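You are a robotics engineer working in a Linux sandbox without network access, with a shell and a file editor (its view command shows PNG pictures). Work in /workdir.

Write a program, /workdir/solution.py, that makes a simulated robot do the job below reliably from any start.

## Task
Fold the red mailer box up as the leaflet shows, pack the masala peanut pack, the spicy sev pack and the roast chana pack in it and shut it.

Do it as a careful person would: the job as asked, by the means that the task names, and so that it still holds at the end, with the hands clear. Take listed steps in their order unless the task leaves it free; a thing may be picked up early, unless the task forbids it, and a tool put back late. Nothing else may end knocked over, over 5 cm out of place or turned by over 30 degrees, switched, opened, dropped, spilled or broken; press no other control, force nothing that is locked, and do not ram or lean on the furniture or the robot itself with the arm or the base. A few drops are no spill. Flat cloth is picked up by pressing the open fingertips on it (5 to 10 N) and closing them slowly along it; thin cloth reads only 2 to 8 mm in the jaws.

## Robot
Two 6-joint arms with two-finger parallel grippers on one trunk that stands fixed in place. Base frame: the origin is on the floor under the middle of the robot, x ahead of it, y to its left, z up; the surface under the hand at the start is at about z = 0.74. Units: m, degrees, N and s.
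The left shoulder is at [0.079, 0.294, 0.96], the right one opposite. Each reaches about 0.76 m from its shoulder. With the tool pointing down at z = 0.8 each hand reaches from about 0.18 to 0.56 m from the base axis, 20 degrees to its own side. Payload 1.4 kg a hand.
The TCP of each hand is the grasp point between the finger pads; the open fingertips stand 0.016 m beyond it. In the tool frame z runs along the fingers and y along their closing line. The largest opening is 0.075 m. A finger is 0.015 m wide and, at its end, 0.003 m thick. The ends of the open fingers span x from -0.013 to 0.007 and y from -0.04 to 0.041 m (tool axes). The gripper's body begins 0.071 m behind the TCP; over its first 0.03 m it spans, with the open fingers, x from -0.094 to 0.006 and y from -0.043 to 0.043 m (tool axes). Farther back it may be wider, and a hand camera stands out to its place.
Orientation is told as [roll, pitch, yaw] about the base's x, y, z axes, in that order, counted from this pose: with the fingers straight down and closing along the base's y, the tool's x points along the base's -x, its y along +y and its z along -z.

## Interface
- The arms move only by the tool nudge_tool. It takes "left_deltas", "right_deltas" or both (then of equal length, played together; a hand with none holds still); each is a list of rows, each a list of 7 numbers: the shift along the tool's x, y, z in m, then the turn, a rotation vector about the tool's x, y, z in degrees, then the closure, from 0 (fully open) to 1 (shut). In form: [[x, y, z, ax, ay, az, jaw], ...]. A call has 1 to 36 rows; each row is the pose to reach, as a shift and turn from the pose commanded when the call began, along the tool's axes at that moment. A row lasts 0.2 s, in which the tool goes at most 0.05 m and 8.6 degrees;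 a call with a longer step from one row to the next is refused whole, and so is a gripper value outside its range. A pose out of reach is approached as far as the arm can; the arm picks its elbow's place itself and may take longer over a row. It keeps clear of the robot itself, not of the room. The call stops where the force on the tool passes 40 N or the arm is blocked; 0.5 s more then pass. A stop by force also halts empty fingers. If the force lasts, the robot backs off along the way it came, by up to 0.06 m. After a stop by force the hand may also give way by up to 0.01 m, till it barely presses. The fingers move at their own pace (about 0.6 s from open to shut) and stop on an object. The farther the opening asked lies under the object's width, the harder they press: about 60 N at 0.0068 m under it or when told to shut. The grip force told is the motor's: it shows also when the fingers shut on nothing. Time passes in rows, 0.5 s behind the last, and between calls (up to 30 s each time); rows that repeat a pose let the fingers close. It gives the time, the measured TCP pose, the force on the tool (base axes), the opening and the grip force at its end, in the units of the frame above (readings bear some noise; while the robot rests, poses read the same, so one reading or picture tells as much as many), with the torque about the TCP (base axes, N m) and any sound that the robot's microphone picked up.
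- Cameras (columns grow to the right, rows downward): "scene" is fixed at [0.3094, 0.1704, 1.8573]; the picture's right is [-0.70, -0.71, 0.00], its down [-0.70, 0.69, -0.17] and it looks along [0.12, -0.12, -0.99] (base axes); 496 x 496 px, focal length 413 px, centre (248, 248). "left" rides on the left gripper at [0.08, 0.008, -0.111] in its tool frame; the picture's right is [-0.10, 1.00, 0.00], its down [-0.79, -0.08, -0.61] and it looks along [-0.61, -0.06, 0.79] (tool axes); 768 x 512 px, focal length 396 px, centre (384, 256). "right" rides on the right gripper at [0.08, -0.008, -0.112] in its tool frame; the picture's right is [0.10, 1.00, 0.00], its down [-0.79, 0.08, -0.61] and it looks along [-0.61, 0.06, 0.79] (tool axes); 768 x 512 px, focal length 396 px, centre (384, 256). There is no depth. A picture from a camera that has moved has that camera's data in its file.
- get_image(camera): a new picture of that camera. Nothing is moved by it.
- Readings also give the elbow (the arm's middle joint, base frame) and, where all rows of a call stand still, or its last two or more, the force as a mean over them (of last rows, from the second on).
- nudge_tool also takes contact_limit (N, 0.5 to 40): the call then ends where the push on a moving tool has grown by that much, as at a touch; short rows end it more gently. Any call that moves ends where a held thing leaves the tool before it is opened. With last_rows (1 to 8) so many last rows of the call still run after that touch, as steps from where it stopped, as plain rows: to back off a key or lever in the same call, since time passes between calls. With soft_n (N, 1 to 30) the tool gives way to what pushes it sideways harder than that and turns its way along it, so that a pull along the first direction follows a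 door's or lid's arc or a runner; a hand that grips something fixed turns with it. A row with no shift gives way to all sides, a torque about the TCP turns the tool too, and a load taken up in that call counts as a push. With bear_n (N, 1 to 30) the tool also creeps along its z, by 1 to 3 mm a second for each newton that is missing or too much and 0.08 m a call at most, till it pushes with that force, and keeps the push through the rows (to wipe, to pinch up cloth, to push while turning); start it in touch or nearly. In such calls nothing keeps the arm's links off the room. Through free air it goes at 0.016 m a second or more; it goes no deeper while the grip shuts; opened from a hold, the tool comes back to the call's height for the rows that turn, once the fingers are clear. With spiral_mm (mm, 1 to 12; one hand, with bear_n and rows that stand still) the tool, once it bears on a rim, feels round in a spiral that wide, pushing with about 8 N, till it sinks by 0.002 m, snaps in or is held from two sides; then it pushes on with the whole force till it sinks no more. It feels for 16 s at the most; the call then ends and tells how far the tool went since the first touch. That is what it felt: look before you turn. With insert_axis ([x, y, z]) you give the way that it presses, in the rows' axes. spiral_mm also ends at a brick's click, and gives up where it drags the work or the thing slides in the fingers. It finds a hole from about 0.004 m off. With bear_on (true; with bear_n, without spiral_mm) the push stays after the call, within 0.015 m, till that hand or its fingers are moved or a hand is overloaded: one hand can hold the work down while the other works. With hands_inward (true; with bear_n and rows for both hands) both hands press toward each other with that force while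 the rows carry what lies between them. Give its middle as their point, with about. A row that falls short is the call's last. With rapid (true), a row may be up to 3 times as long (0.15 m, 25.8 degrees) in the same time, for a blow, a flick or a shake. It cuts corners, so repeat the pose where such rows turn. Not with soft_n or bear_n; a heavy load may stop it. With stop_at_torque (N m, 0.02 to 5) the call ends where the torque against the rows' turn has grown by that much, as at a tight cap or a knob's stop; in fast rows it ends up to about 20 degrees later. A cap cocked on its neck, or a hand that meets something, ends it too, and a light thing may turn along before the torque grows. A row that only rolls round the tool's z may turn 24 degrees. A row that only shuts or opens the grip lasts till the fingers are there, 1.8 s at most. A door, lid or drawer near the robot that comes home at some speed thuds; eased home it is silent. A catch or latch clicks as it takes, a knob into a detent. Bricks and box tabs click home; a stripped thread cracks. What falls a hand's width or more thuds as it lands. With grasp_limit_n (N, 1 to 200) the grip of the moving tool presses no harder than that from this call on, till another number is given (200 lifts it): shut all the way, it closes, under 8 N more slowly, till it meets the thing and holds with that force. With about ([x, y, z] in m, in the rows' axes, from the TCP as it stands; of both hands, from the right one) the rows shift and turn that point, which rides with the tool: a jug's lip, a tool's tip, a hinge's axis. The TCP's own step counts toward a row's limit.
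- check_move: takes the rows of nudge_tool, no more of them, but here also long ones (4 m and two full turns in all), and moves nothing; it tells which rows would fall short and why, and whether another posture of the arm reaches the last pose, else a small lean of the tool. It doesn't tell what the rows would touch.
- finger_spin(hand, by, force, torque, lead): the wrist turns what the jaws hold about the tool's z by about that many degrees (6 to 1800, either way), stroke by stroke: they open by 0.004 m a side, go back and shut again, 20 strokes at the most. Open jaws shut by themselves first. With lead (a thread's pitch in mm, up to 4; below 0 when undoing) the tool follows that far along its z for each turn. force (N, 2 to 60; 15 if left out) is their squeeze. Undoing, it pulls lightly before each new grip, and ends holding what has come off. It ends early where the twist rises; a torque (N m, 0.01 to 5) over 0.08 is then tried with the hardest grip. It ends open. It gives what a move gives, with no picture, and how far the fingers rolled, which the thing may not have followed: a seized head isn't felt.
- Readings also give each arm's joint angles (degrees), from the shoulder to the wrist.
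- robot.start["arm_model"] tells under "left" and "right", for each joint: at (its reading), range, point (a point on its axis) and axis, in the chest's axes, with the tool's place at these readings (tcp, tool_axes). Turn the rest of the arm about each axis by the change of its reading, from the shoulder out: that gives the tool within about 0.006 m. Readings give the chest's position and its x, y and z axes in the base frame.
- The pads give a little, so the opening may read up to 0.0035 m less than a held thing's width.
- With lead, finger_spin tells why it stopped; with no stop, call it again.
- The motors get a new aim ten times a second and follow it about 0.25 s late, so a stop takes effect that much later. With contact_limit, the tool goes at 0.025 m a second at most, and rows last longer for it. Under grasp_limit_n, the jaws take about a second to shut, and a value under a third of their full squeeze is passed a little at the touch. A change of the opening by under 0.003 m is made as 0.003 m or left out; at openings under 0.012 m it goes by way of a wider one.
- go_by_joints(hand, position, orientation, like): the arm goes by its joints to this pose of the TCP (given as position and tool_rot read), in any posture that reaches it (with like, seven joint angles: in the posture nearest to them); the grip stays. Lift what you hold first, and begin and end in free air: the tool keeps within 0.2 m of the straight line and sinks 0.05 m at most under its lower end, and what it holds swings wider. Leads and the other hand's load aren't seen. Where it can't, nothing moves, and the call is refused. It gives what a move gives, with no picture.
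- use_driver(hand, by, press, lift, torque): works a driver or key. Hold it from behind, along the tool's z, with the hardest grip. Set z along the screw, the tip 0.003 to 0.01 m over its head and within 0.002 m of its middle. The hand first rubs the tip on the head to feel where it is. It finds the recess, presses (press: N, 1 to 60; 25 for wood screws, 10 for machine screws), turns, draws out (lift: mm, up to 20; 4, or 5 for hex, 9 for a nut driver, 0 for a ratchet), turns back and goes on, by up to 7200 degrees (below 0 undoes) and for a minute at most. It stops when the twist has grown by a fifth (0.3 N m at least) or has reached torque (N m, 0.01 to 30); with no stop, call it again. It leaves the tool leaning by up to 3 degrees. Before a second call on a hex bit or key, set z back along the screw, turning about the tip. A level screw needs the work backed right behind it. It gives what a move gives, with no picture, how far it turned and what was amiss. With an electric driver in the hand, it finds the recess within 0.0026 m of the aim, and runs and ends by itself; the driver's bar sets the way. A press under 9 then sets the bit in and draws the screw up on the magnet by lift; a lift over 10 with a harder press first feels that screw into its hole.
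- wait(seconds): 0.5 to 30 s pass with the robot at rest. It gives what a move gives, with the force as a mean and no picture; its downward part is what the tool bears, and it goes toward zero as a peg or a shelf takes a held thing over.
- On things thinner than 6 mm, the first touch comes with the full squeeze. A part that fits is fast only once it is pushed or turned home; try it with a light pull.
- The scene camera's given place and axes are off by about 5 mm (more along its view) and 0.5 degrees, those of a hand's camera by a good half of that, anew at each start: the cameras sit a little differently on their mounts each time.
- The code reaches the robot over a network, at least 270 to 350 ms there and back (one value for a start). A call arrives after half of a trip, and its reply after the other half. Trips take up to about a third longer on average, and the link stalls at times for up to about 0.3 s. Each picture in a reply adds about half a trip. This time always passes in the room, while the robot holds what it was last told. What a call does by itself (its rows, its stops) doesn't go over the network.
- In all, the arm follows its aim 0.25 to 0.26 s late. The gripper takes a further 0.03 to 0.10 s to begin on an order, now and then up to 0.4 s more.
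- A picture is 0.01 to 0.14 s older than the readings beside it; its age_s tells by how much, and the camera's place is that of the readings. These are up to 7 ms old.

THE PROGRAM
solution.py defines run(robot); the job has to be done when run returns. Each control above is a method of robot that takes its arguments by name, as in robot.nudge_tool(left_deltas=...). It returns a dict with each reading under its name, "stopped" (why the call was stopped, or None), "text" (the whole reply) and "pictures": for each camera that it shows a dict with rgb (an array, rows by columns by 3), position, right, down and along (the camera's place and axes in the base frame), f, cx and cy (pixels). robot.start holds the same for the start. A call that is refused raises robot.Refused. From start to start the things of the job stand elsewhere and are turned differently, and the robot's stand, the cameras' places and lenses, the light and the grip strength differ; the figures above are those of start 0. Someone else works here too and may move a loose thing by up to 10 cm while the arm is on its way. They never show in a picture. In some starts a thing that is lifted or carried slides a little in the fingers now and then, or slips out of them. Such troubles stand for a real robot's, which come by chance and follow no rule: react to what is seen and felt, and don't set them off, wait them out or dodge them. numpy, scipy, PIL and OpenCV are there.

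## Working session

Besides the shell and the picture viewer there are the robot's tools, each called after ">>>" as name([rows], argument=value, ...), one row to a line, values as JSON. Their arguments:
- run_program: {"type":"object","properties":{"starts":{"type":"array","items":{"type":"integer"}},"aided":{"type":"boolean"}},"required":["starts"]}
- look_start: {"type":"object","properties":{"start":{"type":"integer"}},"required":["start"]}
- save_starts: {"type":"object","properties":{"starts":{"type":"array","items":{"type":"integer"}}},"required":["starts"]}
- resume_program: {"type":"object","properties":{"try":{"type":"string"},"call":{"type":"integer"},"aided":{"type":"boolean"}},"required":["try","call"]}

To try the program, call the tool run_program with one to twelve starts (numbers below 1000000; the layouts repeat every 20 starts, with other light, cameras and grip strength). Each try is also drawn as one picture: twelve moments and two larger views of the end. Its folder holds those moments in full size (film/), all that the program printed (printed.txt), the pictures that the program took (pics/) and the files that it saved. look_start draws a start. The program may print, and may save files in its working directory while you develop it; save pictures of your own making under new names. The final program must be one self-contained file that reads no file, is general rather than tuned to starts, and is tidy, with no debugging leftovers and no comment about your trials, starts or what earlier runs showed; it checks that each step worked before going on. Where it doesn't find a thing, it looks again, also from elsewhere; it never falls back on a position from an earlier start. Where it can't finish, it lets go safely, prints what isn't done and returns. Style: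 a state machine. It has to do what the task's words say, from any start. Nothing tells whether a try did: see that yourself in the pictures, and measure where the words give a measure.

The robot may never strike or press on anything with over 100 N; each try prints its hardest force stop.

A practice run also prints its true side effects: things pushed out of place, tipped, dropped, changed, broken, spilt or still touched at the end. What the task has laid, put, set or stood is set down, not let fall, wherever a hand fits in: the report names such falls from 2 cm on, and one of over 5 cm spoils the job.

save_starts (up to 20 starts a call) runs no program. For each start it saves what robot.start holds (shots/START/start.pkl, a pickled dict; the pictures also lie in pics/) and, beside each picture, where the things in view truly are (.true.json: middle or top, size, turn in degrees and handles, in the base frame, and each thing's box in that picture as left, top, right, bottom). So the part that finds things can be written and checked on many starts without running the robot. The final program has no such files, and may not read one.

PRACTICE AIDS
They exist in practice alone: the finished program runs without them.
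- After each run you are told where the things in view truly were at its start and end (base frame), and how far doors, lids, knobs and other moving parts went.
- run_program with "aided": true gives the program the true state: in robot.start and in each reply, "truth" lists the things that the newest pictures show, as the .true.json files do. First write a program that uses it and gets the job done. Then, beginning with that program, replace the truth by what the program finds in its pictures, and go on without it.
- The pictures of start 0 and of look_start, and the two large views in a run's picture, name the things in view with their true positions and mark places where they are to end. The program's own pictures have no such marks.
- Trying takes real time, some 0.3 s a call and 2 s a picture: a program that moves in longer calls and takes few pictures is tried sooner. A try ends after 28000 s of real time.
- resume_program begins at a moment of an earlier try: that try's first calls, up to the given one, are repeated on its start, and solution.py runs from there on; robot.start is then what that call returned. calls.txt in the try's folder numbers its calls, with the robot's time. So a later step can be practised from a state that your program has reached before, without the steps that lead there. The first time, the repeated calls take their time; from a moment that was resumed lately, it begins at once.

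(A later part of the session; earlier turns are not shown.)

```bash
cd /workdir && mkdir -p keep/src_096 && cp src/*.py keep/src_096/ && sed -n 1,420p src/d_job.py
```

```text
# ------------------------------------------------------------------------------- ways to stand

OTHER = {'left': 'right', 'right': 'left'}
HOME = {'left': Aim((390, 440, 945), tool(-62, 62), gap=OPEN), 'right': Aim((330, -215, 945), tool(62, 60), gap=OPEN)}

# Where the box is put so that the arms reach what they fold: x, y and yaw.
TURNING_PLACE = vec(390, 190)
WALL_POSE = vec(410, 114, 93)
SIDE_POSE = {'left': vec(400, 190, 12), 'right': vec(375, 190, -3)}
FLAP_POSE = {'left': vec(412, 70, 28), 'right': vec(415, 140, -20)}

# Views of the flat blank from which an arm's errors show best: azimuth, slope, roll and distance.
SURVEY = {'left': ((-80, 55, -20, 370), (-100, 95, 20, 310), (-10, 90, 0, 310), (100, 110, 10, 320)),
          'right': ((90, 55, 0, 390), (60, 50, -90, 340), (50, 70, -20, 320), (110, 35, 90, 370))}
PLACES_IN_BOX = dict(zip(TINTS, (33, -33, 0)))


def gaze(point, azimuth, slope, roll, distance):
    """The aim at which a hand's camera has the point in view, clear of the fingers."""
    return Aim(point, tool(azimuth, slope, roll), vec(80, 0, -111) + distance * vec(-sind(26), 0, cosd(26)), gap=OPEN)


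def steep(hand, points):
    """The steepest way in which the hand easily points at all these places."""
    azimuth = heading(np.mean(points, 0) - foot(hand))
    for slope in range(85, 34, -5):
        if all(leeway(hand, Aim(p + z * EZ, tool(azimuth, slope))) > 14 for p in points for z in (0, 40)):
            return tool(azimuth, slope)
    raise Trouble(f'the box is beyond the reach of the {hand} hand')


def scoop(hand, lean, tilt=24, yaw=0):
    """The tool as it comes at the hand's wall from outside, leaning back to get under it."""
    return rot(EZ, SIDE[hand] * yaw) @ rot(EY, SIDE[hand] * lean) @ tool(-90, 90 - tilt)


def lower_pad(hand):
    return vec(5, SIDE[hand] * OPEN / 2, 16)


def pack_grip(place, yaw):
    """The turn with the least sideways lean in which the right hand reaches a lying pack."""
    choices = []
    for azimuth, cost in ((yaw % 180, 0), (yaw % 180 - 180, 12)):
        along = vec(cosd(azimuth), sind(azimuth), 0)
        outward = np.sign(np.cross(along, EZ) @ (place - foot('right')))
        for lean in range(0, 50, 3):
            R = rot(along, -outward * lean) @ tool(azimuth, 65)
            if all(leeway('right', Aim(place + z * EZ, R)) > 8 for z in (0, 80)):
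                choices.append((lean + cost, R))
    if not choices:
        raise Trouble('a pack lies out of reach')
    return min(choices, key=lambda choice: choice[0])[1]


def require(condition, complaint):
    if not condition:
        raise Trouble(complaint)


class Job:
    """The moves that fold and pack the box; each step begins and ends with both hands free."""

    def __init__(self, robot):
        self.arms, self.box = Arms(robot), Box(0, 0, 0)
        self.eyes = Eyes(robot, self.arms, self.box)
        self.found, self.pressed, self.packed, self.repeats = False, set(), set(), 0

    # ---- what has been seen and heard

    def is_at(self, pose, within):
        return np.linalg.norm((self.box.pose - pose) * (1, 1, 1.5)) < within

    def is_folded(self, **least):
        return all(self.box.angles[name.replace('_', ' ')] > angle for name, angle in least.items())

    def is_closed(self, side):
        outer, top, inner = (self.box.angles[f'{side} {part}'] for part in ('outer', 'top', 'inner'))
        return self.is_locked(side) or (outer > 80 and top + inner > 165)

    def is_locked(self, side):
        return self.arms.clicks >= (2 if side == 'left' else 4)

    def is_tuck_in(self):
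        return self.is_folded(lid=65, tuck=72)

    def is_shut(self):
        return self.is_tuck_in() and self.is_folded(lid=86)

    # ---- small moves

    def park(self, *hands):
        self.arms.swing(**{hand: [HOME[hand]] for hand in hands or HANDS})

    def inspect(self, slip=5):
        self.park()
        if self.found:
            self.eyes.look('scene', *HANDS, slip=slip)

    def confirm(self, hand):
        require(self.eyes.look('scene', hand) < 15, 'the box has been moved')

    def hover(self, hand, *aims):
        """Go to a place above the box and make sure that the box is still where it was."""
        self.arms.swing(**{hand: aims})
        self.confirm(hand)

    def press(self, force, confirm=False, **spots):
        """Set the shut fingertips down and lean on them."""
        arms = self.arms
        arms.swing(**{hand: [aim.shifted(45 * EZ, gap=0)] for hand, aim in spots.items()})
        if confirm:
            self.confirm(next(iter(spots)))
        arms.play({hand: [aim.shifted(12 * EZ), aim.shifted(-4 * EZ, push=-EZ, pace=4)]
                   for hand, aim in spots.items()}, pace=15)
        for share in (0.5, 1):
            arms.play({hand: [arms.here(hand, push=-share * force * EZ)] for hand in spots}, pace=12)

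    def lift(self, *hands, by=45):
        """Take the weight off the fingertips and raise them."""
        self.arms.play({hand: [self.arms.here(hand).shifted(z * EZ) for z in (0, 12, by)] for hand in hands}, pace=20)

    def lean(self, hand, force, pace=12):
        self.arms.move(hand, self.arms.here(hand, push=-force * EZ), pace=pace)

    def pinch(self, hand, force):
        self.arms.jaws(hand, 0, force)
        require(self.arms.width(hand) > 1, f'the {hand} hand has missed the card')

    def let_go(self, hand):
        self.lean(hand, 0, 15)
        self.arms.jaws(hand, 30)
        clear = self.arms.aim[hand].shifted(70 * EZ)
        self.arms.move(hand, clear, clear.shifted(self.box.R @ vec(-20, SIDE[hand] * 45, 35)))

    def back_off(self):
        """After trouble: let go, draw the hands out and up, and look at the box afresh."""
        arms, eyes = self.arms, self.eyes
        for hand in HANDS:
            arms.settle(hand)
            arms.jaws(hand, min(OPEN, max(arms.width(hand) + 10, 15)))
        for hand in HANDS:
            here = arms.here(hand)
            out = here.shifted(-50 * here.R[:, 2])
            arms.move(hand, out, out.shifted(max(0, TABLE + 200 - out.point[2]) * EZ), pace=20)
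        eyes.doubt.update({name: max(doubt, 12) for name, doubt in eyes.doubt.items() if doubt > 2})
        self.inspect(slip=15)

    # ---- finding the box and bringing it where it is needed

    def find_blank(self):
        self.park()
        for camera in ('scene', *HANDS):
            try:
                return self.eyes.find_blank(camera)
            except Trouble:
                continue
        raise Trouble('no camera shows the flat box')

    def survey(self):
        """Look at the blank from all round, which shows how each arm and its camera are off."""
        self.find_blank()
        for hand in HANDS:
            views = []
            for view in SURVEY[hand]:
                aim = gaze(self.box.origin, *view)
                if leeway(hand, aim) > 2:
                    self.arms.swing(**{hand: [aim]})
                    self.eyes.look(hand, slip=8)
                    views.append(self.eyes.views[hand])
            require(views, f'the box is beyond the reach of the {hand} hand')
            self.eyes.find_fingers(views)
            self.park(hand)
        self.found = True

    def shove(self, poses):
        """Slide and turn the flat blank through these poses under two pressing fingertips."""
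        box = self.box
        poses = np.vstack([box.pose] + [np.linspace(a, b, 2 + int(np.linalg.norm((b - a) * (1, 1, 2)) / 20))[1:]
                                        for a, b in zip([box.pose] + poses, poses)])
        grip = rot(EZ, -(box.pose[2] + poses[-1, 2]) / 2) @ vec(0, 105, 0)
        tracks = {hand: np.array([Box(*pose).world(SIDE[hand] * grip + CARD * EZ) for pose in poses])
                  for hand in HANDS}
        self.press(12, True, **{hand: Aim(track[0], steep(hand, track)) for hand, track in tracks.items()})
        self.arms.play({hand: [self.arms.aim[hand].shifted((p - track[0]), push=12 * (0.5 * unit(way) - EZ))
                               for p, way in zip(track, np.gradient(track, axis=0))]
                        for hand, track in tracks.items()}, pace=60)
        self.lift(*HANDS)
        box.place(*poses[-1])
        self.eyes.look('scene', 'left', slip=20)

    def place_blank(self):
        """Turn the blank in strokes, clear of the tray, till its lid points to the left."""
        for _ in range(6):
            if self.is_at(WALL_POSE, 14):
                return
            now, left = self.box.pose[2], WALL_POSE[2] - self.box.pose[2]
            then = now + np.clip(left + np.clip(left, -5, 5), -55, 55)
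            poses = [vec(*TURNING_PLACE, now + 1), vec(*TURNING_PLACE, min(then, 80))] if now < 70 else []
            self.shove(poses + [vec(*WALL_POSE[:2], then)] * int(then > 80))

    def carry(self, hand, goal):
        """Slide the box to a pose by the wall that the hand pinches."""
        box, held = self.box, self.arms.aim[hand]
        grip, R = box.local(held.point), box.R.T @ held.R
        self.arms.move(hand, *[Box(*pose).aim(grip, R) for pose in np.linspace(box.pose, goal, 7)[1:]],
                       pace=25, bend=6)
        box.place(*goal)
        self.eyes.look('scene', OTHER[hand], slip=10, tilt=1)

    def carry_by_front(self, pose):
        arms, box, R, grip = self.arms, self.box, rot(EY, -11) @ tool(-90, 84), vec(-64, 25, 38)
        over = [box.aim((130, 0, 270), tool(-90, 60))] * int(box.pose[2] > 45)
        self.hover('left', *over, box.aim(grip + (10, 0, 190), tool(-90, 66)), box.aim(grip + (-8, 0, 120), R, gap=60))
        arms.move('left', box.aim(grip + (-8, 0, 45), R), box.aim(grip, R), pace=20)
        self.pinch('left', 25)
        self.eyes.expect({'front': 78}, 6)
        self.carry('left', pose)
        arms.jaws('left', 38)
        arms.move('left', box.aim(grip + (-15, 0, 90), R), box.aim(grip + (-10, 60, 170), R))
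        if pose[2] > 45:
            arms.swing(left=[box.aim((130, 0, 270), tool(-90, 60))])

    def at_side(self, hand, z, **more):
        """The aim that has a finger on either side of the hand's side wall."""
        return self.box.aim((8, SIDE[hand] * 89.7, z), tool(0, 65), **more)

    def straddle(self, hand, z):
        aside = self.box.R @ vec(-30, SIDE[hand] * 20, 0)
        self.hover(hand, self.at_side(hand, 170, gap=38).shifted(aside), self.at_side(hand, 95, gap=38))
        self.arms.move(hand, self.at_side(hand, 60), self.at_side(hand, z), pace=20)

    def carry_by_side(self, pose):
        self.straddle('left', 27)
        self.pinch('left', 40)
        self.carry('left', pose)

    def bring_box(self, pose):
        """See to it that the box stands at a pose, by the means that its shape allows."""
        if pose is None or self.is_at(pose, 28) or self.is_folded(back=80, lid=15):
            return
        if self.is_closed('left'):
            self.carry_by_side(pose)
            self.let_go('left')
        elif self.is_folded(front=55):
            self.carry_by_front(pose)
        else:
            self.place_blank()
        self.inspect()
        require(self.is_at(pose, 40), 'the box does not go where it is needed')

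    # ---- front and back wall

    def round_wall(self, hand, angle, radius, push=0, lean=52, gap=0):
        """The aim that has the fingertip behind the hand's wall when that stands at an angle."""
        out = SIDE[hand] * EX
        along, normal = out * cosd(angle) + EZ * sind(angle), EZ * cosd(angle) - out * sind(angle)
        return self.box.aim(HALF_X * out + (0, 20, CARD / 2) + radius * along - 4 * normal, scoop(hand, lean),
                            push * normal, at=lower_pad(hand) if gap else TIP, gap=gap)

    def wall_angle(self, hand):
        """The angle of the hand's wall, from where the fingertip behind it is."""
        x, _, z = self.box.local(self.arms.where(hand)) * (SIDE[hand], 1, 1) - (HALF_X, 0, CARD / 2)
        return (heading((x, z)) + np.degrees(4 / max(np.hypot(x, z), 10))) % 360

    def drive(self, hand, first, last, aim, push):
        """Sweep a wall up to an angle, pushing harder for as long as the finger lags; return the push."""
        for _ in range(4):
            angles = np.linspace(first, last, int(abs(last - first) / 12) + 2)[1:]
            self.arms.move(hand, *[aim(angle, push) for angle in angles], pace=18)
            first = self.wall_angle(hand)
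            if last - first < 5 or push >= 12:
                break
            push = min(12, push + 0.16 * (last - first))
        return push

    def overfold(self, hand, first, push, forces, goal, radius):
        """Fold a wall so far over the base that it springs back to upright."""
        def aim(angle, push, radius=52):
            return self.round_wall(hand, angle, radius, push, np.interp(angle, (90, 150), (52, 30)))

        self.drive(hand, first, 126, aim, push)
        for force in forces:
            self.arms.move(hand, aim(min(self.wall_angle(hand) + 5, 160), force, radius), pace=10)
            if self.wall_angle(hand) > goal + 3 * self.repeats:
                break
        self.arms.move(hand, aim(140, 0), aim(115, 0), self.round_wall(hand, 80, 60),
                       self.round_wall(hand, 50, 110), pace=20)

    def feel_table(self, point, R):
        """Touch the table with the left hand's lower pad, and return the height that it reads there."""
        def aim(z, **more):
            return self.box.aim(point + z * EZ, R, at=lower_pad('left'), **more)

        self.arms.swing(left=[aim(45, gap=OPEN)])
        self.arms.move('left', aim(12), aim(-4, push=-EZ, pace=4), pace=15, rest=1)
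        return self.box.local(self.arms.where('left'))[2] * EZ

    def tuck_edge(self, angles=()):
        R, t = self.box.panel('tuck', angles)
        return R @ vec(289, 20, 0) + t

    def flick(self):
        """Lift the tuck flap's edge by friction on one corner of a pad, so far that it stays up a little."""
        arms, box, pad, edge = self.arms, self.box, lower_pad('left'), self.tuck_edge()
        level = self.feel_table(edge * (1, 1, 0) + 14 * EX, scoop('left', 10, 24, 13))
        arms.move('left', box.aim(edge * (1, 1, 0) + level, scoop('left', 10, 24, 13), (-8, 0, -1.5), at=pad), pace=7)
        beside, aims = box.local(arms.where('left')) - edge, []
        for back, lid, tuck, lift in ((3, 5, 3, 1), (5, 11, 6, 1.6), (6, 19, 8, 2.2), (6, 27, 8, 2.5)):
            angles = {'back': back, 'lid': lid, 'tuck': tuck}
            R, push = scoop('left', 10 + 0.3 * (back + lid + tuck), 24, 13), box.panel('tuck', angles)[0] @ (-8, 0, lift)
            aims.append(box.aim(self.tuck_edge(angles) + beside, R, push, at=pad))
        self.eyes.expect({'back': 0}, 1)
        self.eyes.expect({'lid': 6, 'tuck': 0}, 5)
        if beside[0] > -14:
            arms.move('left', *aims)
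        here = box.local(arms.where('left'))
        arms.move('left', box.aim(here, scoop('left', 25), at=pad),
                  box.aim((330, 20, max(0.7 * here[2], 30)), scoop('left', 35), at=pad))
        self.eyes.look('scene', 'left')

    def raise_lid(self, first, last, radius):
        """With the lower finger under the tuck flap, swing the lid and the back wall up."""
        self.arms.move('left', *[self.round_wall('left', angle, np.interp(angle, (15, 50), radius), 1.2, 55, OPEN)
                                 for angle in np.linspace(first, last, int((last - first) / 12) + 1)], pace=25)

    def prop_lid(self):
        """Bend the back crease so that the lid stands off the table."""
        arms, box = self.arms, self.box
        self.press(23, True, right=box.aim((-30, 20, CARD), scoop('right', 30, 15)))
        for _ in range(4):
            if self.tuck_edge()[2] < 7:
                self.flick()
        require(self.tuck_edge()[2] > 5, 'the tuck flap does not come off the table')
        level = self.feel_table(vec(309, 20, 0), scoop('left', 57))
        level += np.clip(self.tuck_edge()[2] / 2 - 3, 0.5, 10) * EZ
        arms.move('left', *[box.aim(vec(x, 20, 0) + level, scoop('left', 57), at=lower_pad('left'))
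                            for x in (309, 260)], pace=8)
        self.eyes.expect({'back': 14, 'lid': 9}, 7)
        self.raise_lid(8, 58 + 4 * self.repeats, (200, 200))
        arms.move('left', *[self.round_wall('left', angle, radius, gap=OPEN)
                            for angle, radius in ((35, 205), (20, 220), (20, 255), (35, 275))])
        self.lift('right')

    def scoop_front(self):
        """Tip the blank over its propped back wall, get under the front wall and raise it."""
        arms, box = self.arms, self.box

        def aim(angle, radius, push=0):
            return self.round_wall('right', angle, radius, push, gap=OPEN)

        spot, R = box.panel('back')[0] @ vec(45, 20, 0) + HALF_X * EX, scoop('left', 5, 15)
        self.hover('left', box.aim(spot + 90 * EZ, R, gap=0))
        arms.move('left', box.aim(spot + 12 * EZ, R), box.aim((*spot[:2], 4), R, -5 * EZ, pace=6))
        arms.swing(right=[aim(25, 130)])
        arms.move('right', aim(11, 82), aim(16, 45), pace=20)
        self.lift('left', by=60)
        self.press(24, left=box.aim((20, 10, CARD), scoop('left', 36, 15)))
        self.eyes.expect({'front': 86, 'left front ear': -25, 'right front ear': -25})
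        push = self.drive('right', 16, 72, lambda angle, push: aim(angle, 48, push * min(1, angle / 30)), 6)
        arms.move('right', aim(45, 50), aim(24, 70), aim(24, 95))
        return push

    def fold_front(self):
        arms, box = self.arms, self.box
        if self.is_folded(front=25):
            push = 5.5
            self.press(24, True, left=box.aim((20, 10, CARD), scoop('left', 36, 15)))
            self.eyes.expect({'front': 86, 'left front ear': -25, 'right front ear': -25})
            arms.swing(right=[self.round_wall('right', 25, 130)])
        else:
            push = self.scoop_front() - 1
        arms.move('right', self.round_wall('right', 24, 95, lean=48), self.round_wall('right', 22, 58, lean=50))
        self.overfold('right', 25, push, (10, 13, 16, 19, 22, 25), 154, 52)
        self.lift('left', by=90)

    def fold_back(self):
        """Fold the back wall, while the right hand holds the base down and leans out of the lid's way."""
        arms, box, eyes, angle = self.arms, self.box, self.eyes, self.box.angles['back']

        def leaning(lean, force):
            return upright.but(R=box.R @ scoop('right', lean, 15), push=-force * EZ)

        arms.swing(left=[self.round_wall('left', min(angle, 40), 275, gap=OPEN)])
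        self.hover('right', box.aim((-100, 20, 150), scoop('right', 20, 15), gap=0),
                   box.aim((-18, 0, 95), scoop('right', 4, 15)))
        self.press(24, right=box.aim((-18, 0, CARD), scoop('right', 0, 15)))
        upright = arms.aim['right']
        eyes.expect({'front': 66, 'left front ear': -15, 'right front ear': -15}, 10)
        arms.move('right', leaning(32, 24))
        eyes.look('scene', 'left')
        eyes.expect({'back': 85, 'lid': -35, 'left back ear': -38, 'right back ear': -38})
        eyes.expect({'front': 70, 'left front ear': -16, 'right front ear': -16}, 10)
        if angle < 50:
            slope = max(15, angle + 0.6 * box.angles['lid'])
            arms.move('left', *[self.round_wall('left', slope - 10, radius, 0, 55, OPEN) for radius in (245, 172)])
            self.raise_lid(slope, 110, (172, 184))
            arms.move('left', *[self.round_wall('left', *at, gap=OPEN) for at in ((85, 190), (55, 200), (42, 245))])
        arms.move('left', *[self.round_wall('left', *at, lean=57) for at in ((38, 245), (30, 130), (42, 58))])
        self.overfold('left', 50, 6.5, (14, 19, 23, 26, 29, 32, 34), 163, 59)
        arms.move('right', leaning(32, 15), leaning(40, 15), pace=15, rest=2)
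        arms.move('right', leaning(0, 12), bend=5)
        self.lift('right', by=100)
        arms.swing(left=[box.aim((260, 20, 130), scoop('left', 45))])

    # ---- ears and side walls

    def hold_front(self, angle):
        """Pinch the front wall with the right hand, set it to an angle and lean on it."""
        def aim(height, **more):
            wall = rot(EY, angle - 90)
            return self.box.aim(vec(-HALF_X, -55, CARD / 2) + wall @ (height * EZ), wall @ tool(90, 56), **more)

        self.hover('right', aim(120, gap=52))
        self.arms.move('right', aim(80), aim(32), pace=20)
        self.pinch('right', 30)
        self.lean('right', 15)
        self.eyes.expect({'front': angle}, min(4, self.eyes.doubt['front'] + 1))
```

```bash
cd /workdir && sed -n 420,848p src/d_job.py
```

```text
        self.eyes.expect({'front': angle}, min(4, self.eyes.doubt['front'] + 1))

    def fold_ear(self, hand, wall):
        """Fold an ear so far in that it springs back to lie along the side."""
        s, end, name = SIDE[hand], 1 if wall == 'back' else -1, f'{hand} {wall} ear'

        def aim(angle, push=0, radius=40, up=0):
            along, normal = vec(-end * sind(angle), s * cosd(angle), 0), vec(-end * cosd(angle), -s * sind(angle), 0)
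            if wall == 'back':
                R = tool(-s * np.interp(angle, (-45, 20, 155), (82, 80, 72)), np.interp(angle, (20, 155), (34, 44)),
                         s * np.interp(angle, (10, 120), (-75, 0)))
            else:
                R = tool(-s * np.interp(angle, (-45, 60, 155), (74, 92, 105)), 42)
            return self.box.aim(vec(end * HALF_X, s * 89.8, 22 + up) + radius * along - 4 * normal, R,
                                push * normal, gap=0)

        for _ in range(3):
            if self.box.angles[name] > 70:
                return
            first = min(self.box.angles[name], 0) - (40 if wall == 'back' else 28)
            start, outward = aim(first, 0, 50), self.box.R @ (s * EY)
            self.eyes.expect({name: 85}, 10)
            self.arms.swing(**{hand: [start.shifted(55 * outward + 40 * EZ, gap=0)]})
            self.arms.move(hand, start.shifted(40 * outward + 8 * EZ), start, pace=25)
            self.arms.move(hand, *[aim(angle, 2.2) for angle in np.linspace(first + 25, 156, 13)], pace=18)
            self.arms.move(hand, aim(130), aim(100), aim(75, 0, 45), aim(60, 0, 95, 25), pace=22)
            self.arms.swing(**{hand: [self.box.aim((0, s * 210, 75), tool(-s * 85, 60), gap=OPEN)]})
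            self.eyes.look('scene', hand)
        require(self.box.angles[name] > 70, f'the {name} does not stay in')

    def straighten_walls(self):
        """Nudge the back wall and tilt the held front wall upright, or the side won't close over their ears."""
        arms, box = self.arms, self.box

        def aim(x, y, z=36, push=0):
            return box.aim((x, y, z), tool(-82, 34, -75), -push * EX, gap=0)

        arms.swing(left=[aim(40, 190, 70), aim(90, 150, 45)])
        arms.move('left', aim(85, 76), aim(60, 76, push=3), pace=20, rest=1)
        arms.move('left', aim(80, 76), aim(85, 150, 45), aim(40, 190, 70), pace=20)
        arms.move('right', arms.aim['right'].turned(box.world((-HALF_X, 0, CARD / 2)), rot(box.R @ EY, 5)))

    def roll_side(self, hand):
        """Raise the side, while the other hand holds the box, and roll it over the ears."""
        arms, box, s, holder = self.arms, self.box, SIDE[hand], OTHER[hand]

        def leaning(lean):
            return rot(EX, -s * lean) @ tool(0, 65)

        def under(outer, top, inner, push, lean, gap):
            R, t = box.panel(f'{hand} inner', {f'{hand} outer': outer, f'{hand} top': top, f'{hand} inner': inner})
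            return box.aim(R @ vec(0, s * 210, -5) + t, leaning(lean), push * R[:, 2],
                           at=(0, -s * gap / 2, 16), gap=gap)

        def astride(y, z, gap, angle, push):
            return box.aim((8, s * y, z), leaning(0), push * vec(0, -s * cosd(angle), -sind(angle)),
                           at=(0, -s * gap / 2, 16), gap=gap)

        level = arms.here(holder)
        held = level.but(push=-15 * EZ)
        arms.swing(**{hand: [box.aim((20, s * 275, 70), leaning(52), gap=0)]})
        arms.move(holder, level, level.turned(box.world((0, -s * HALF_Y, 0)), rot(box.R @ EX, s * 13)), pace=15)
        arms.move(hand, box.aim((0, s * 255, 38), leaning(52)), box.aim((0, s * 205, 32), leaning(52)), pace=20)
        arms.move(holder, level, held, pace=15)
        arms.move(hand, *[under(a, 8, 8, 1.6, np.interp(a, (30, 90), (52, 15)), np.interp(a, (55, 90), (0, OPEN)))
                          for a in np.linspace(25, 90, 6)], pace=20)
        arms.move(hand, *[under(90, top, 13, 2.5, lean, OPEN) for top, lean in ((25, 8), (45, 3), (65, 0))], pace=15)
        arms.move(hand, astride(43, 68, 75, 90, 2.5), astride(44, 52, 72, 110, 2.5), pace=8)
        arms.move(hand, *[astride(*row) for row in (
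            (46, 46, 56, 117, 2.5), (51, 36, 47, 130, 2.5), (55, 28, 42, 141, 2.5), (60, 19, 37, 151, 2),
            (66, 11, 31, 159, 2))], pace=4, rest=1)
        arms.move(hand, astride(76, 10, 18, 170, 2), astride(85, 10, 9.6, 180, 0).but(gap=0), pace=4, rest=2)
        arms.move(hand, self.at_side(hand, 12))
        thickness = arms.width(hand)
        arms.jaws(hand, thickness + 14)
        require(6 < thickness < 11, f'the {hand} side does not close')

    def seat_tabs(self, hand):
        """Pinch the side lightly, which brings its tabs over their slots, and draw it down till they click."""
        for height, force in ((30, 9), (22, 9), (30, 14)):
            if not self.is_locked(hand):
                self.arms.move(hand, self.at_side(hand, height, gap=22), pace=20)
                self.pinch(hand, force)
                self.lean(hand, 10, 8)
                self.lean(hand, 19, 5)
                self.lean(hand, 0, 15)
                self.arms.jaws(hand, 22)
        self.arms.move(hand, self.at_side(hand, 30, gap=30), self.at_side(hand, 110))

    def close_side(self, hand):
        """Fold the ears in, roll the side over them and seat it."""
        if hand == 'left':
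            self.hold_front(82)
        else:
            self.carry_by_side(SIDE_POSE['right'])
            self.lean('left', 15)
        self.fold_ear(hand, 'back')
        self.fold_ear(hand, 'front')
        if hand == 'left':
            self.straighten_walls()
        closed = {f'{hand} outer': 90, f'{hand} top': 85, f'{hand} inner': 95,
                  f'{hand} front ear': 90, f'{hand} back ear': 90}
        self.eyes.expect(closed)
        self.eyes.expect({'front': 88, 'back': 88}, 1.5)
        self.roll_side(hand)
        self.eyes.know(closed, 0.5)
        self.seat_tabs(hand)
        self.let_go(OTHER[hand])

    def touch_top(self, hand, aim):
        """Set the fingertips on top of the hand's side; aim gives their aim for a place and height."""
        self.hover(hand, aim(12, 150).shifted(self.box.R @ vec(-30, 0, 0)), aim(0, 105))
        for across in (0, -5, 5, -10):
            self.arms.move(hand, aim(across, 82), aim(across, 60).but(push=-EZ, pace=4), pace=20, rest=1)
            if self.box.local(self.arms.where(hand))[2] > 64:
                return
            self.arms.move(hand, aim(across, 82), pace=20)
        raise Trouble(f'the top of the {hand} side is not to be felt')

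    def press_side(self, hand):
        """Press on top of the side, so that its tabs go all the way home."""
        if not self.is_locked(hand):
            self.straddle(hand, 30)
            self.seat_tabs(hand)
        self.touch_top(hand, lambda across, z: self.box.aim((8, SIDE[hand] * (87 + across), z), tool(0, 72), gap=5))
        for force in (10, 20, 28):
            self.lean(hand, force)
        self.lift(hand)
        if self.is_locked(hand):
            self.pressed.add(hand)

    # ---- the flaps of the lid

    def on_lid(self, panel, angles, point, R, push=(0, 0, 0), **more):
        """An aim in a panel's flat coordinates, with the tool turned as if the panel stood upright."""
        frame, shift = self.box.panel(panel, angles)
        return self.box.aim(frame @ vec(*point) + shift, frame @ rot(EY, 90) @ R, frame @ vec(*push), **more)

    def wring(self, hand, aim, first, most, rest):
        """Pinch a flap, turn it over its crease and let it come back to where it rests."""
        arms = self.arms
        arms.swing(**{hand: [aim(first, 70).but(gap=52)]})
        arms.move(hand, aim(first), pace=30)
        self.pinch(hand, 30)
        arms.move(hand, *map(aim, np.r_[np.linspace(first, most, 15)[1:], np.linspace(most, rest, 7)[1:]]))
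        arms.jaws(hand, 22)
        arms.move(hand, aim(rest, 52), pace=30)

    def fold_wing(self, hand):
        """Fold a wing so far onto the lid that it springs back to square."""
        arms, s, name, R = self.arms, SIDE[hand], f'{hand} wing', tool(-SIDE[hand] * 88, 13)

        def held(angle, out=0):
            return self.on_lid(name, {name: angle}, (184, s * (110 + out), CARD / 2), tool(-s * 90, 18))

        def astride(angle, gap, push=0, radius=39):
            along, normal = vec(0, s * cosd(angle), sind(angle)), vec(0, -s * sind(angle), cosd(angle))
            return self.on_lid('lid', {}, vec(184, s * 81.6, CARD / 2) + radius * along - CARD / 2 * normal, R,
                               push * normal, at=(0, -np.sign(R[0, 1]) * gap / 2, 16), gap=gap)

        self.eyes.expect({name: 88}, 12)
        self.eyes.expect({'lid': self.box.angles['lid']}, 8)
        if self.box.angles[name] < 30:
            self.wring(hand, held, self.box.angles[name], 95, 50)
            arms.move(hand, astride(20, 50, 0, 85), pace=25)
        else:
            arms.swing(**{hand: [astride(20, 50, 0, 85)]})
        arms.move(hand, astride(25, 50, 0, 55), pace=25)
        arms.move(hand, *[astride(*row) for row in (
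            (45, 60, 0), (60, 62, 0.5), (75, 62, 1), (90, 58, 2), (105, 52, 2.5), (120, 44, 2), (135, 36, 1.5),
            (150, 26, 1), (168, 12, 0))], pace=12, rest=2)
        deeper = self.on_lid('lid', {}, (184, s * 40, CARD), R, gap=10 if self.repeats else 13.5)
        arms.move(hand, astride(150, 30), deeper.but(gap=30), deeper, pace=12, rest=2)
        arms.move(hand, astride(150, 35), astride(120, 60), astride(90, 70), astride(70, 70, 0, 50),
                  astride(35, 70, 0, 88), pace=22)

    def fold_right_wing(self):
        self.carry_by_side(FLAP_POSE['right'])
        self.lean('left', 12)
        self.fold_wing('right')
        self.park('right')
        self.carry('left', FLAP_POSE['left'])
        self.let_go('left')

    def fold_left_wing(self):
        self.hold_front(90)
        self.fold_wing('left')
        self.let_go('right')

    def fold_tuck(self):
        lid = self.box.angles['lid']

        def held(angle, out=0):
            return self.on_lid('tuck', {'tuck': angle, 'lid': np.interp(angle, (0, 70), (lid, -28))},
                               (254 + out * sind(25), 54 + out * cosd(25), CARD / 2), tool(-90, 25))

        self.hold_front(90)
        self.eyes.expect({'tuck': 52})
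        self.eyes.expect({'lid': lid}, 8)
        self.wring('left', held, self.box.angles['tuck'], 105, 54)
        self.let_go('right')

    def press_tuck(self):
        """Crease the tuck flap further, yet only so far that it will spring against the front wall and hold the lid.

        The flat side of the fingers presses on its edge, straight towards the lid's crease, so the lid stays put.
        """
        arms, box = self.arms, self.box
        start = vec(box.angles['lid'], box.angles['tuck'])

        def aim(share, push=0, over=0):
            R, t = box.panel('tuck', zip(('lid', 'tuck'), start + share * (vec(-41, 119) - start)))
            return box.aim(R @ vec(289, 0, 0) + t + over * EZ, tool(0, 13), push * tool(0, 13)[:, 0],
                           at=(6.5, 0, -45), gap=0)

        self.hover('right', aim(0, over=40).shifted(box.R @ vec(-110, 0, 0), gap=0))
        self.eyes.expect({'lid': -34, 'tuck': 60}, 8)
        arms.move('right', aim(0, over=30), aim(0, over=5), pace=25)
        arms.move('right', *[aim(share, 1 + 3.5 * share) for share in np.linspace(0, 1, 6)], pace=10, rest=1)
        for push in (5.5, 7, 8.5):
            if arms.where('right')[2] > aim(1).point[2] + 2:
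                arms.move('right', aim(1, push), pace=8, rest=1)
        depth = arms.where('right')[2] - aim(1).point[2]
        arms.move('right', aim(0.8, 2), aim(0.5, 1), aim(0.1), aim(0.1, over=30), pace=15)
        arms.move('right', arms.aim['right'].shifted(box.R @ vec(-110, 0, 10)))
        require(depth < 10, 'the tuck flap does not give')
        self.pressed.add('tuck')

    # ---- packing

    def find_pack(self, name):
        """Find a pack, and look at it closely from a side that shows all of it."""
        for camera in ('scene', 'right', 'left'):
            view = self.eyes.take(camera)
            places = pack_spot(name, view, view.eye(self.eyes.errors))[0]
            if len(places) > 300:
                break
        require(len(places) > 300, f'the {name} is not to be seen')
        for azimuth, slope in ((80, 80), (45, 85), (100, 60), (10, 85)):
            aim = gaze(places.mean(0), azimuth, slope, 0, 300)
            if leeway('right', aim) > 2:
                self.arms.swing(right=[aim])
                view = self.eyes.take('right')
                pose = pack_pose(name, view, view.eye(self.eyes.errors))
                if pose:
                    return pose
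        raise Trouble(f'the {name} is not in plain view')

    def pick(self, name):
        arms, (place, yaw) = self.arms, self.find_pack(name)
        grip = Aim(place + 5 * EZ, pack_grip(place, yaw))
        arms.swing(right=[grip.shifted(85 * EZ, gap=64)])
        view = self.eyes.take('right')
        again = pack_pose(name, view, view.eye(self.eyes.errors))
        if again:
            require(np.linalg.norm(again[0] - place) < 15, f'the {name} has been moved')
            grip = grip.but(point=again[0] + 5 * EZ)
        arms.move('right', grip.shifted(27 * EZ), grip.but(pace=7), pace=25, rest=1)
        arms.jaws('right', 0, 16)
        require(abs(arms.width('right') - 41) < 5, f'the {name} is not between the fingers')
        arms.move('right', grip.shifted(15 * EZ, pace=8), grip.shifted(110 * EZ), holding=True)

    def in_box(self, y, z, **more):
        """The aim that leads the right hand into the box, past its lid."""
        return self.box.aim((np.interp(z, (20, 80, 125), (3, -4, -30)), y, z), rot(EX, y / 8) @ tool(0, 65), **more)

    def is_on_floor(self):
        return self.box.local(self.arms.where('right'))[2] < 15

    def stow(self, name):
        arms, y = self.arms, PLACES_IN_BOX[name]
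        self.hover('right', self.in_box(y, 125))
        require(arms.width('right') > 30, f'the {name} has slipped from the fingers')
        arms.move('right', self.in_box(y, 80), self.in_box(y, 30), self.in_box(y, CARD + 4, push=-1.5 * EZ, pace=7),
                  pace=25, rest=1, holding=True)
        arms.jaws('right', arms.width('right') + 7)
        arms.move('right', self.in_box(y, 35, pace=10), self.in_box(y, 80), self.in_box(y, 125))

    def make_room(self):
        """Spread the two packs in the box apart with the backs of the fingers."""
        arms = self.arms
        self.hover('right', self.in_box(0, 125, gap=0))
        for y in (0, -8, 8, -16, 16):
            arms.move('right', self.in_box(y, 80), self.in_box(y, 32), self.in_box(y, CARD + 4, pace=7), pace=25, rest=1)
            if self.is_on_floor():
                break
            arms.move('right', self.in_box(y, 35), pace=15)
        require(self.is_on_floor(), 'there is no gap between the packs')
        arms.move('right', *[self.in_box(y * share, CARD + 4, gap=gap) for share, gap in (
            (1, 12), (0.7, 20), (0.4, 28), (0, 36), (0, 44), (0, 52), (0, 52), (0, 44))])
        arms.move('right', self.in_box(0, 35, pace=10), self.in_box(0, 80), self.in_box(0, 125))

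    def is_in_box(self, name):
        self.arms.swing(right=[gaze(self.box.origin, 50, 78, 0, 290)])
        view = self.eyes.take('right')
        places = pack_spot(name, view, view.eye(self.eyes.errors))[0]
        return len(places) > 300 and np.all(np.abs(self.box.local(places.mean(0))[:2]) < (45, 80))

    def pack(self, name):
        if not (self.repeats and self.is_in_box(name)):
            if not PLACES_IN_BOX[name]:
                self.make_room()
            self.park('right')
            self.pick(name)
            self.stow(name)
            require(self.is_in_box(name), f'the {name} is not in the box')
        self.packed.add(name)

    # ---- shutting

    def hold_side(self):
        """Hold the box down by the top of its right side, leaning out of the lid's way."""
        box = self.box
        self.touch_top('right', lambda across, z: box.aim((15, -87.5 - across, z), rot(EX, 35) @ tool(0, 75), gap=0))
        self.lean('right', 10)
        self.lean('right', 22)
        require(box.local(self.arms.where('right'))[2] > 58, 'the finger has slid off the right side')

    def leave_side(self):
        here, out = self.arms.here('right'), self.box.R @ vec(0, -1, 1.2)
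        self.arms.move('right', here, here.shifted(10 * out), here.shifted(70 * out), pace=20)

    def fork(self, lid):
        """The turn of the left hand that has one finger on the tuck flap and the other on the lid."""
        tilt = np.interp(lid, (-30, 20, 66, 90), (0, 21, -23, -8))
        return rot(EY, tilt) @ tool(-90, np.interp(lid, (0, 50), (45, 55)))

    def follow(self, hand, aims):
        """Go through the aims one by one, and make up for how far the hand is pushed off them."""
        extra = np.zeros(3)
        for aim in aims:
            for _ in range(3):
                self.arms.move(hand, aim.shifted(extra), pace=12)
                lag = aim.point - self.arms.where(hand)
                extra = np.clip(extra + 0.7 * lag, -18, 18)
                if np.linalg.norm(lag) < 5:
                    break

    def lead_tuck_in(self):
        """Swing the lid down in the fork of the fingers, which bends the tuck flap in behind the front wall."""
        box, lid, tuck = self.box, self.box.angles['lid'], self.box.angles['tuck']

        def aim(lid, tuck, push=0, off=0):
            R, t = box.panel('tuck', {'lid': lid, 'tuck': tuck})
            return box.aim(R @ vec(273, -25, -off) + t, self.fork(lid), push * R[:, 2], at=(6, -30, 16))

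        first = aim(lid, tuck, off=22)
        self.arms.swing(left=[first.shifted(box.R @ vec(0, 145, 45), gap=60), first.shifted(35 * EZ)])
        self.follow('left', [first, aim(lid, tuck, 0.3)] + [
            aim(max(angle, min(lid, 48)), max(bend, tuck), push) for angle, bend, push in (
                (-20, 70, 0.7), (-5, 77, 1.3), (8, 84, 1.8), (20, 90, 2.2), (30, 100, 2.6), (38, 108, 3),
                (44, 114, 3), (52, 114, 3), (59, 114, 3), (66, 111, 3)) if angle > min(lid, 25)])

    def shut(self):
        arms, box = self.arms, self.box

        def on_top(lid, push, gap=OPEN):
            R, t = box.panel('lid', {'lid': lid})
            return box.aim(R @ vec(185.7, -25, -1) + t, self.fork(lid), push * R[:, 2], at=(0, gap / 2, 16), gap=gap)

        self.hold_side()
        self.eyes.expect({'lid': 91, 'tuck': 88}, 12)
        if self.is_tuck_in():
            arms.swing(left=[on_top(70, 0).shifted(60 * EZ, gap=OPEN)])
        else:
            self.lead_tuck_in()
        arms.move('left', on_top(72, 3.5, 68), on_top(80, 4), on_top(88, 6), pace=8)
        arms.move('left', on_top(90, 12), pace=8, rest=2)
        arms.move('left', on_top(88, 0), on_top(70, 0), on_top(70, 0).shifted(60 * EZ, pace=30), pace=8)
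        self.leave_side()
        arms.swing(**{hand: [gaze(box.origin + 45 * EZ, -SIDE[hand] * 75, 45, 0, 340)] for hand in HANDS})
        self.eyes.look('scene', *HANDS)


# ------------------------------------------------------------------------------- state machine

# A state has the pose that the box is brought to first, what is then done, and the test that it is done.
State = namedtuple('State', 'name pose act is_done')


def side_states(side):
    return (State(f'close the {side} side', SIDE_POSE[side] if side == 'left' else None,
                  lambda job: job.close_side(side), lambda job: job.is_closed(side)),
            State(f'lock the {side} side', SIDE_POSE[side],
                  lambda job: job.press_side(side), lambda job: side in job.pressed))


def pack_state(name):
    return State(f'pack the {name}', FLAP_POSE['left'], lambda job: job.pack(name), lambda job: name in job.packed)


STATES = (
    State('find the blank', None, Job.survey, lambda job: job.found),
    State('prop the lid up', WALL_POSE, Job.prop_lid, lambda job: job.is_folded(back=7) or job.is_folded(front=25)),
    State('fold the front wall', WALL_POSE, Job.fold_front,
          lambda job: job.is_folded(front=79) or job.is_folded(back=50)),
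    State('fold the back wall', WALL_POSE, Job.fold_back,
          lambda job: job.is_folded(back=82 if job.box.pose[2] > 45 else 50)),
    *side_states('left'),
    *side_states('right'),
    State('fold the right wing', None, Job.fold_right_wing, lambda job: job.is_folded(right_wing=78)),
    State('fold the left wing', FLAP_POSE['left'], Job.fold_left_wing, lambda job: job.is_folded(left_wing=78)),
    State('fold the tuck flap', FLAP_POSE['left'], Job.fold_tuck, lambda job: job.is_folded(tuck=30)),
    State('crease the tuck flap', FLAP_POSE['left'], Job.press_tuck, lambda job: 'tuck' in job.pressed),
    *map(pack_state, TINTS),
    State('shut the lid', FLAP_POSE['left'], Job.shut, Job.is_shut))
BACK_OFF = State('back off', None, Job.back_off, None)
TRIES = 4


def run(robot):
    """Always take up the first state that is not done; after trouble, back off and look first."""
    job, tries, state = Job(robot), Counter(), STATES[0]
    while state and tries[state.name] < TRIES:
        job.repeats = tries[state.name]
        tries[state.name] += 1
        try:
            job.bring_box(state.pose)
            state.act(job)
            if state is not BACK_OFF:
                job.inspect()
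        except Trouble as trouble:
            print(f'Trouble while trying to {state.name}: {trouble}')
            state = BACK_OFF
        else:
            tries[BACK_OFF.name] = 0
            state = next((state for state in STATES if not state.is_done(job)), None)
    left = [state.name for state in STATES if not state.is_done(job)]
    print('Not done: ' + ', '.join(left) if left else 'The box is folded, packed and shut.')
```

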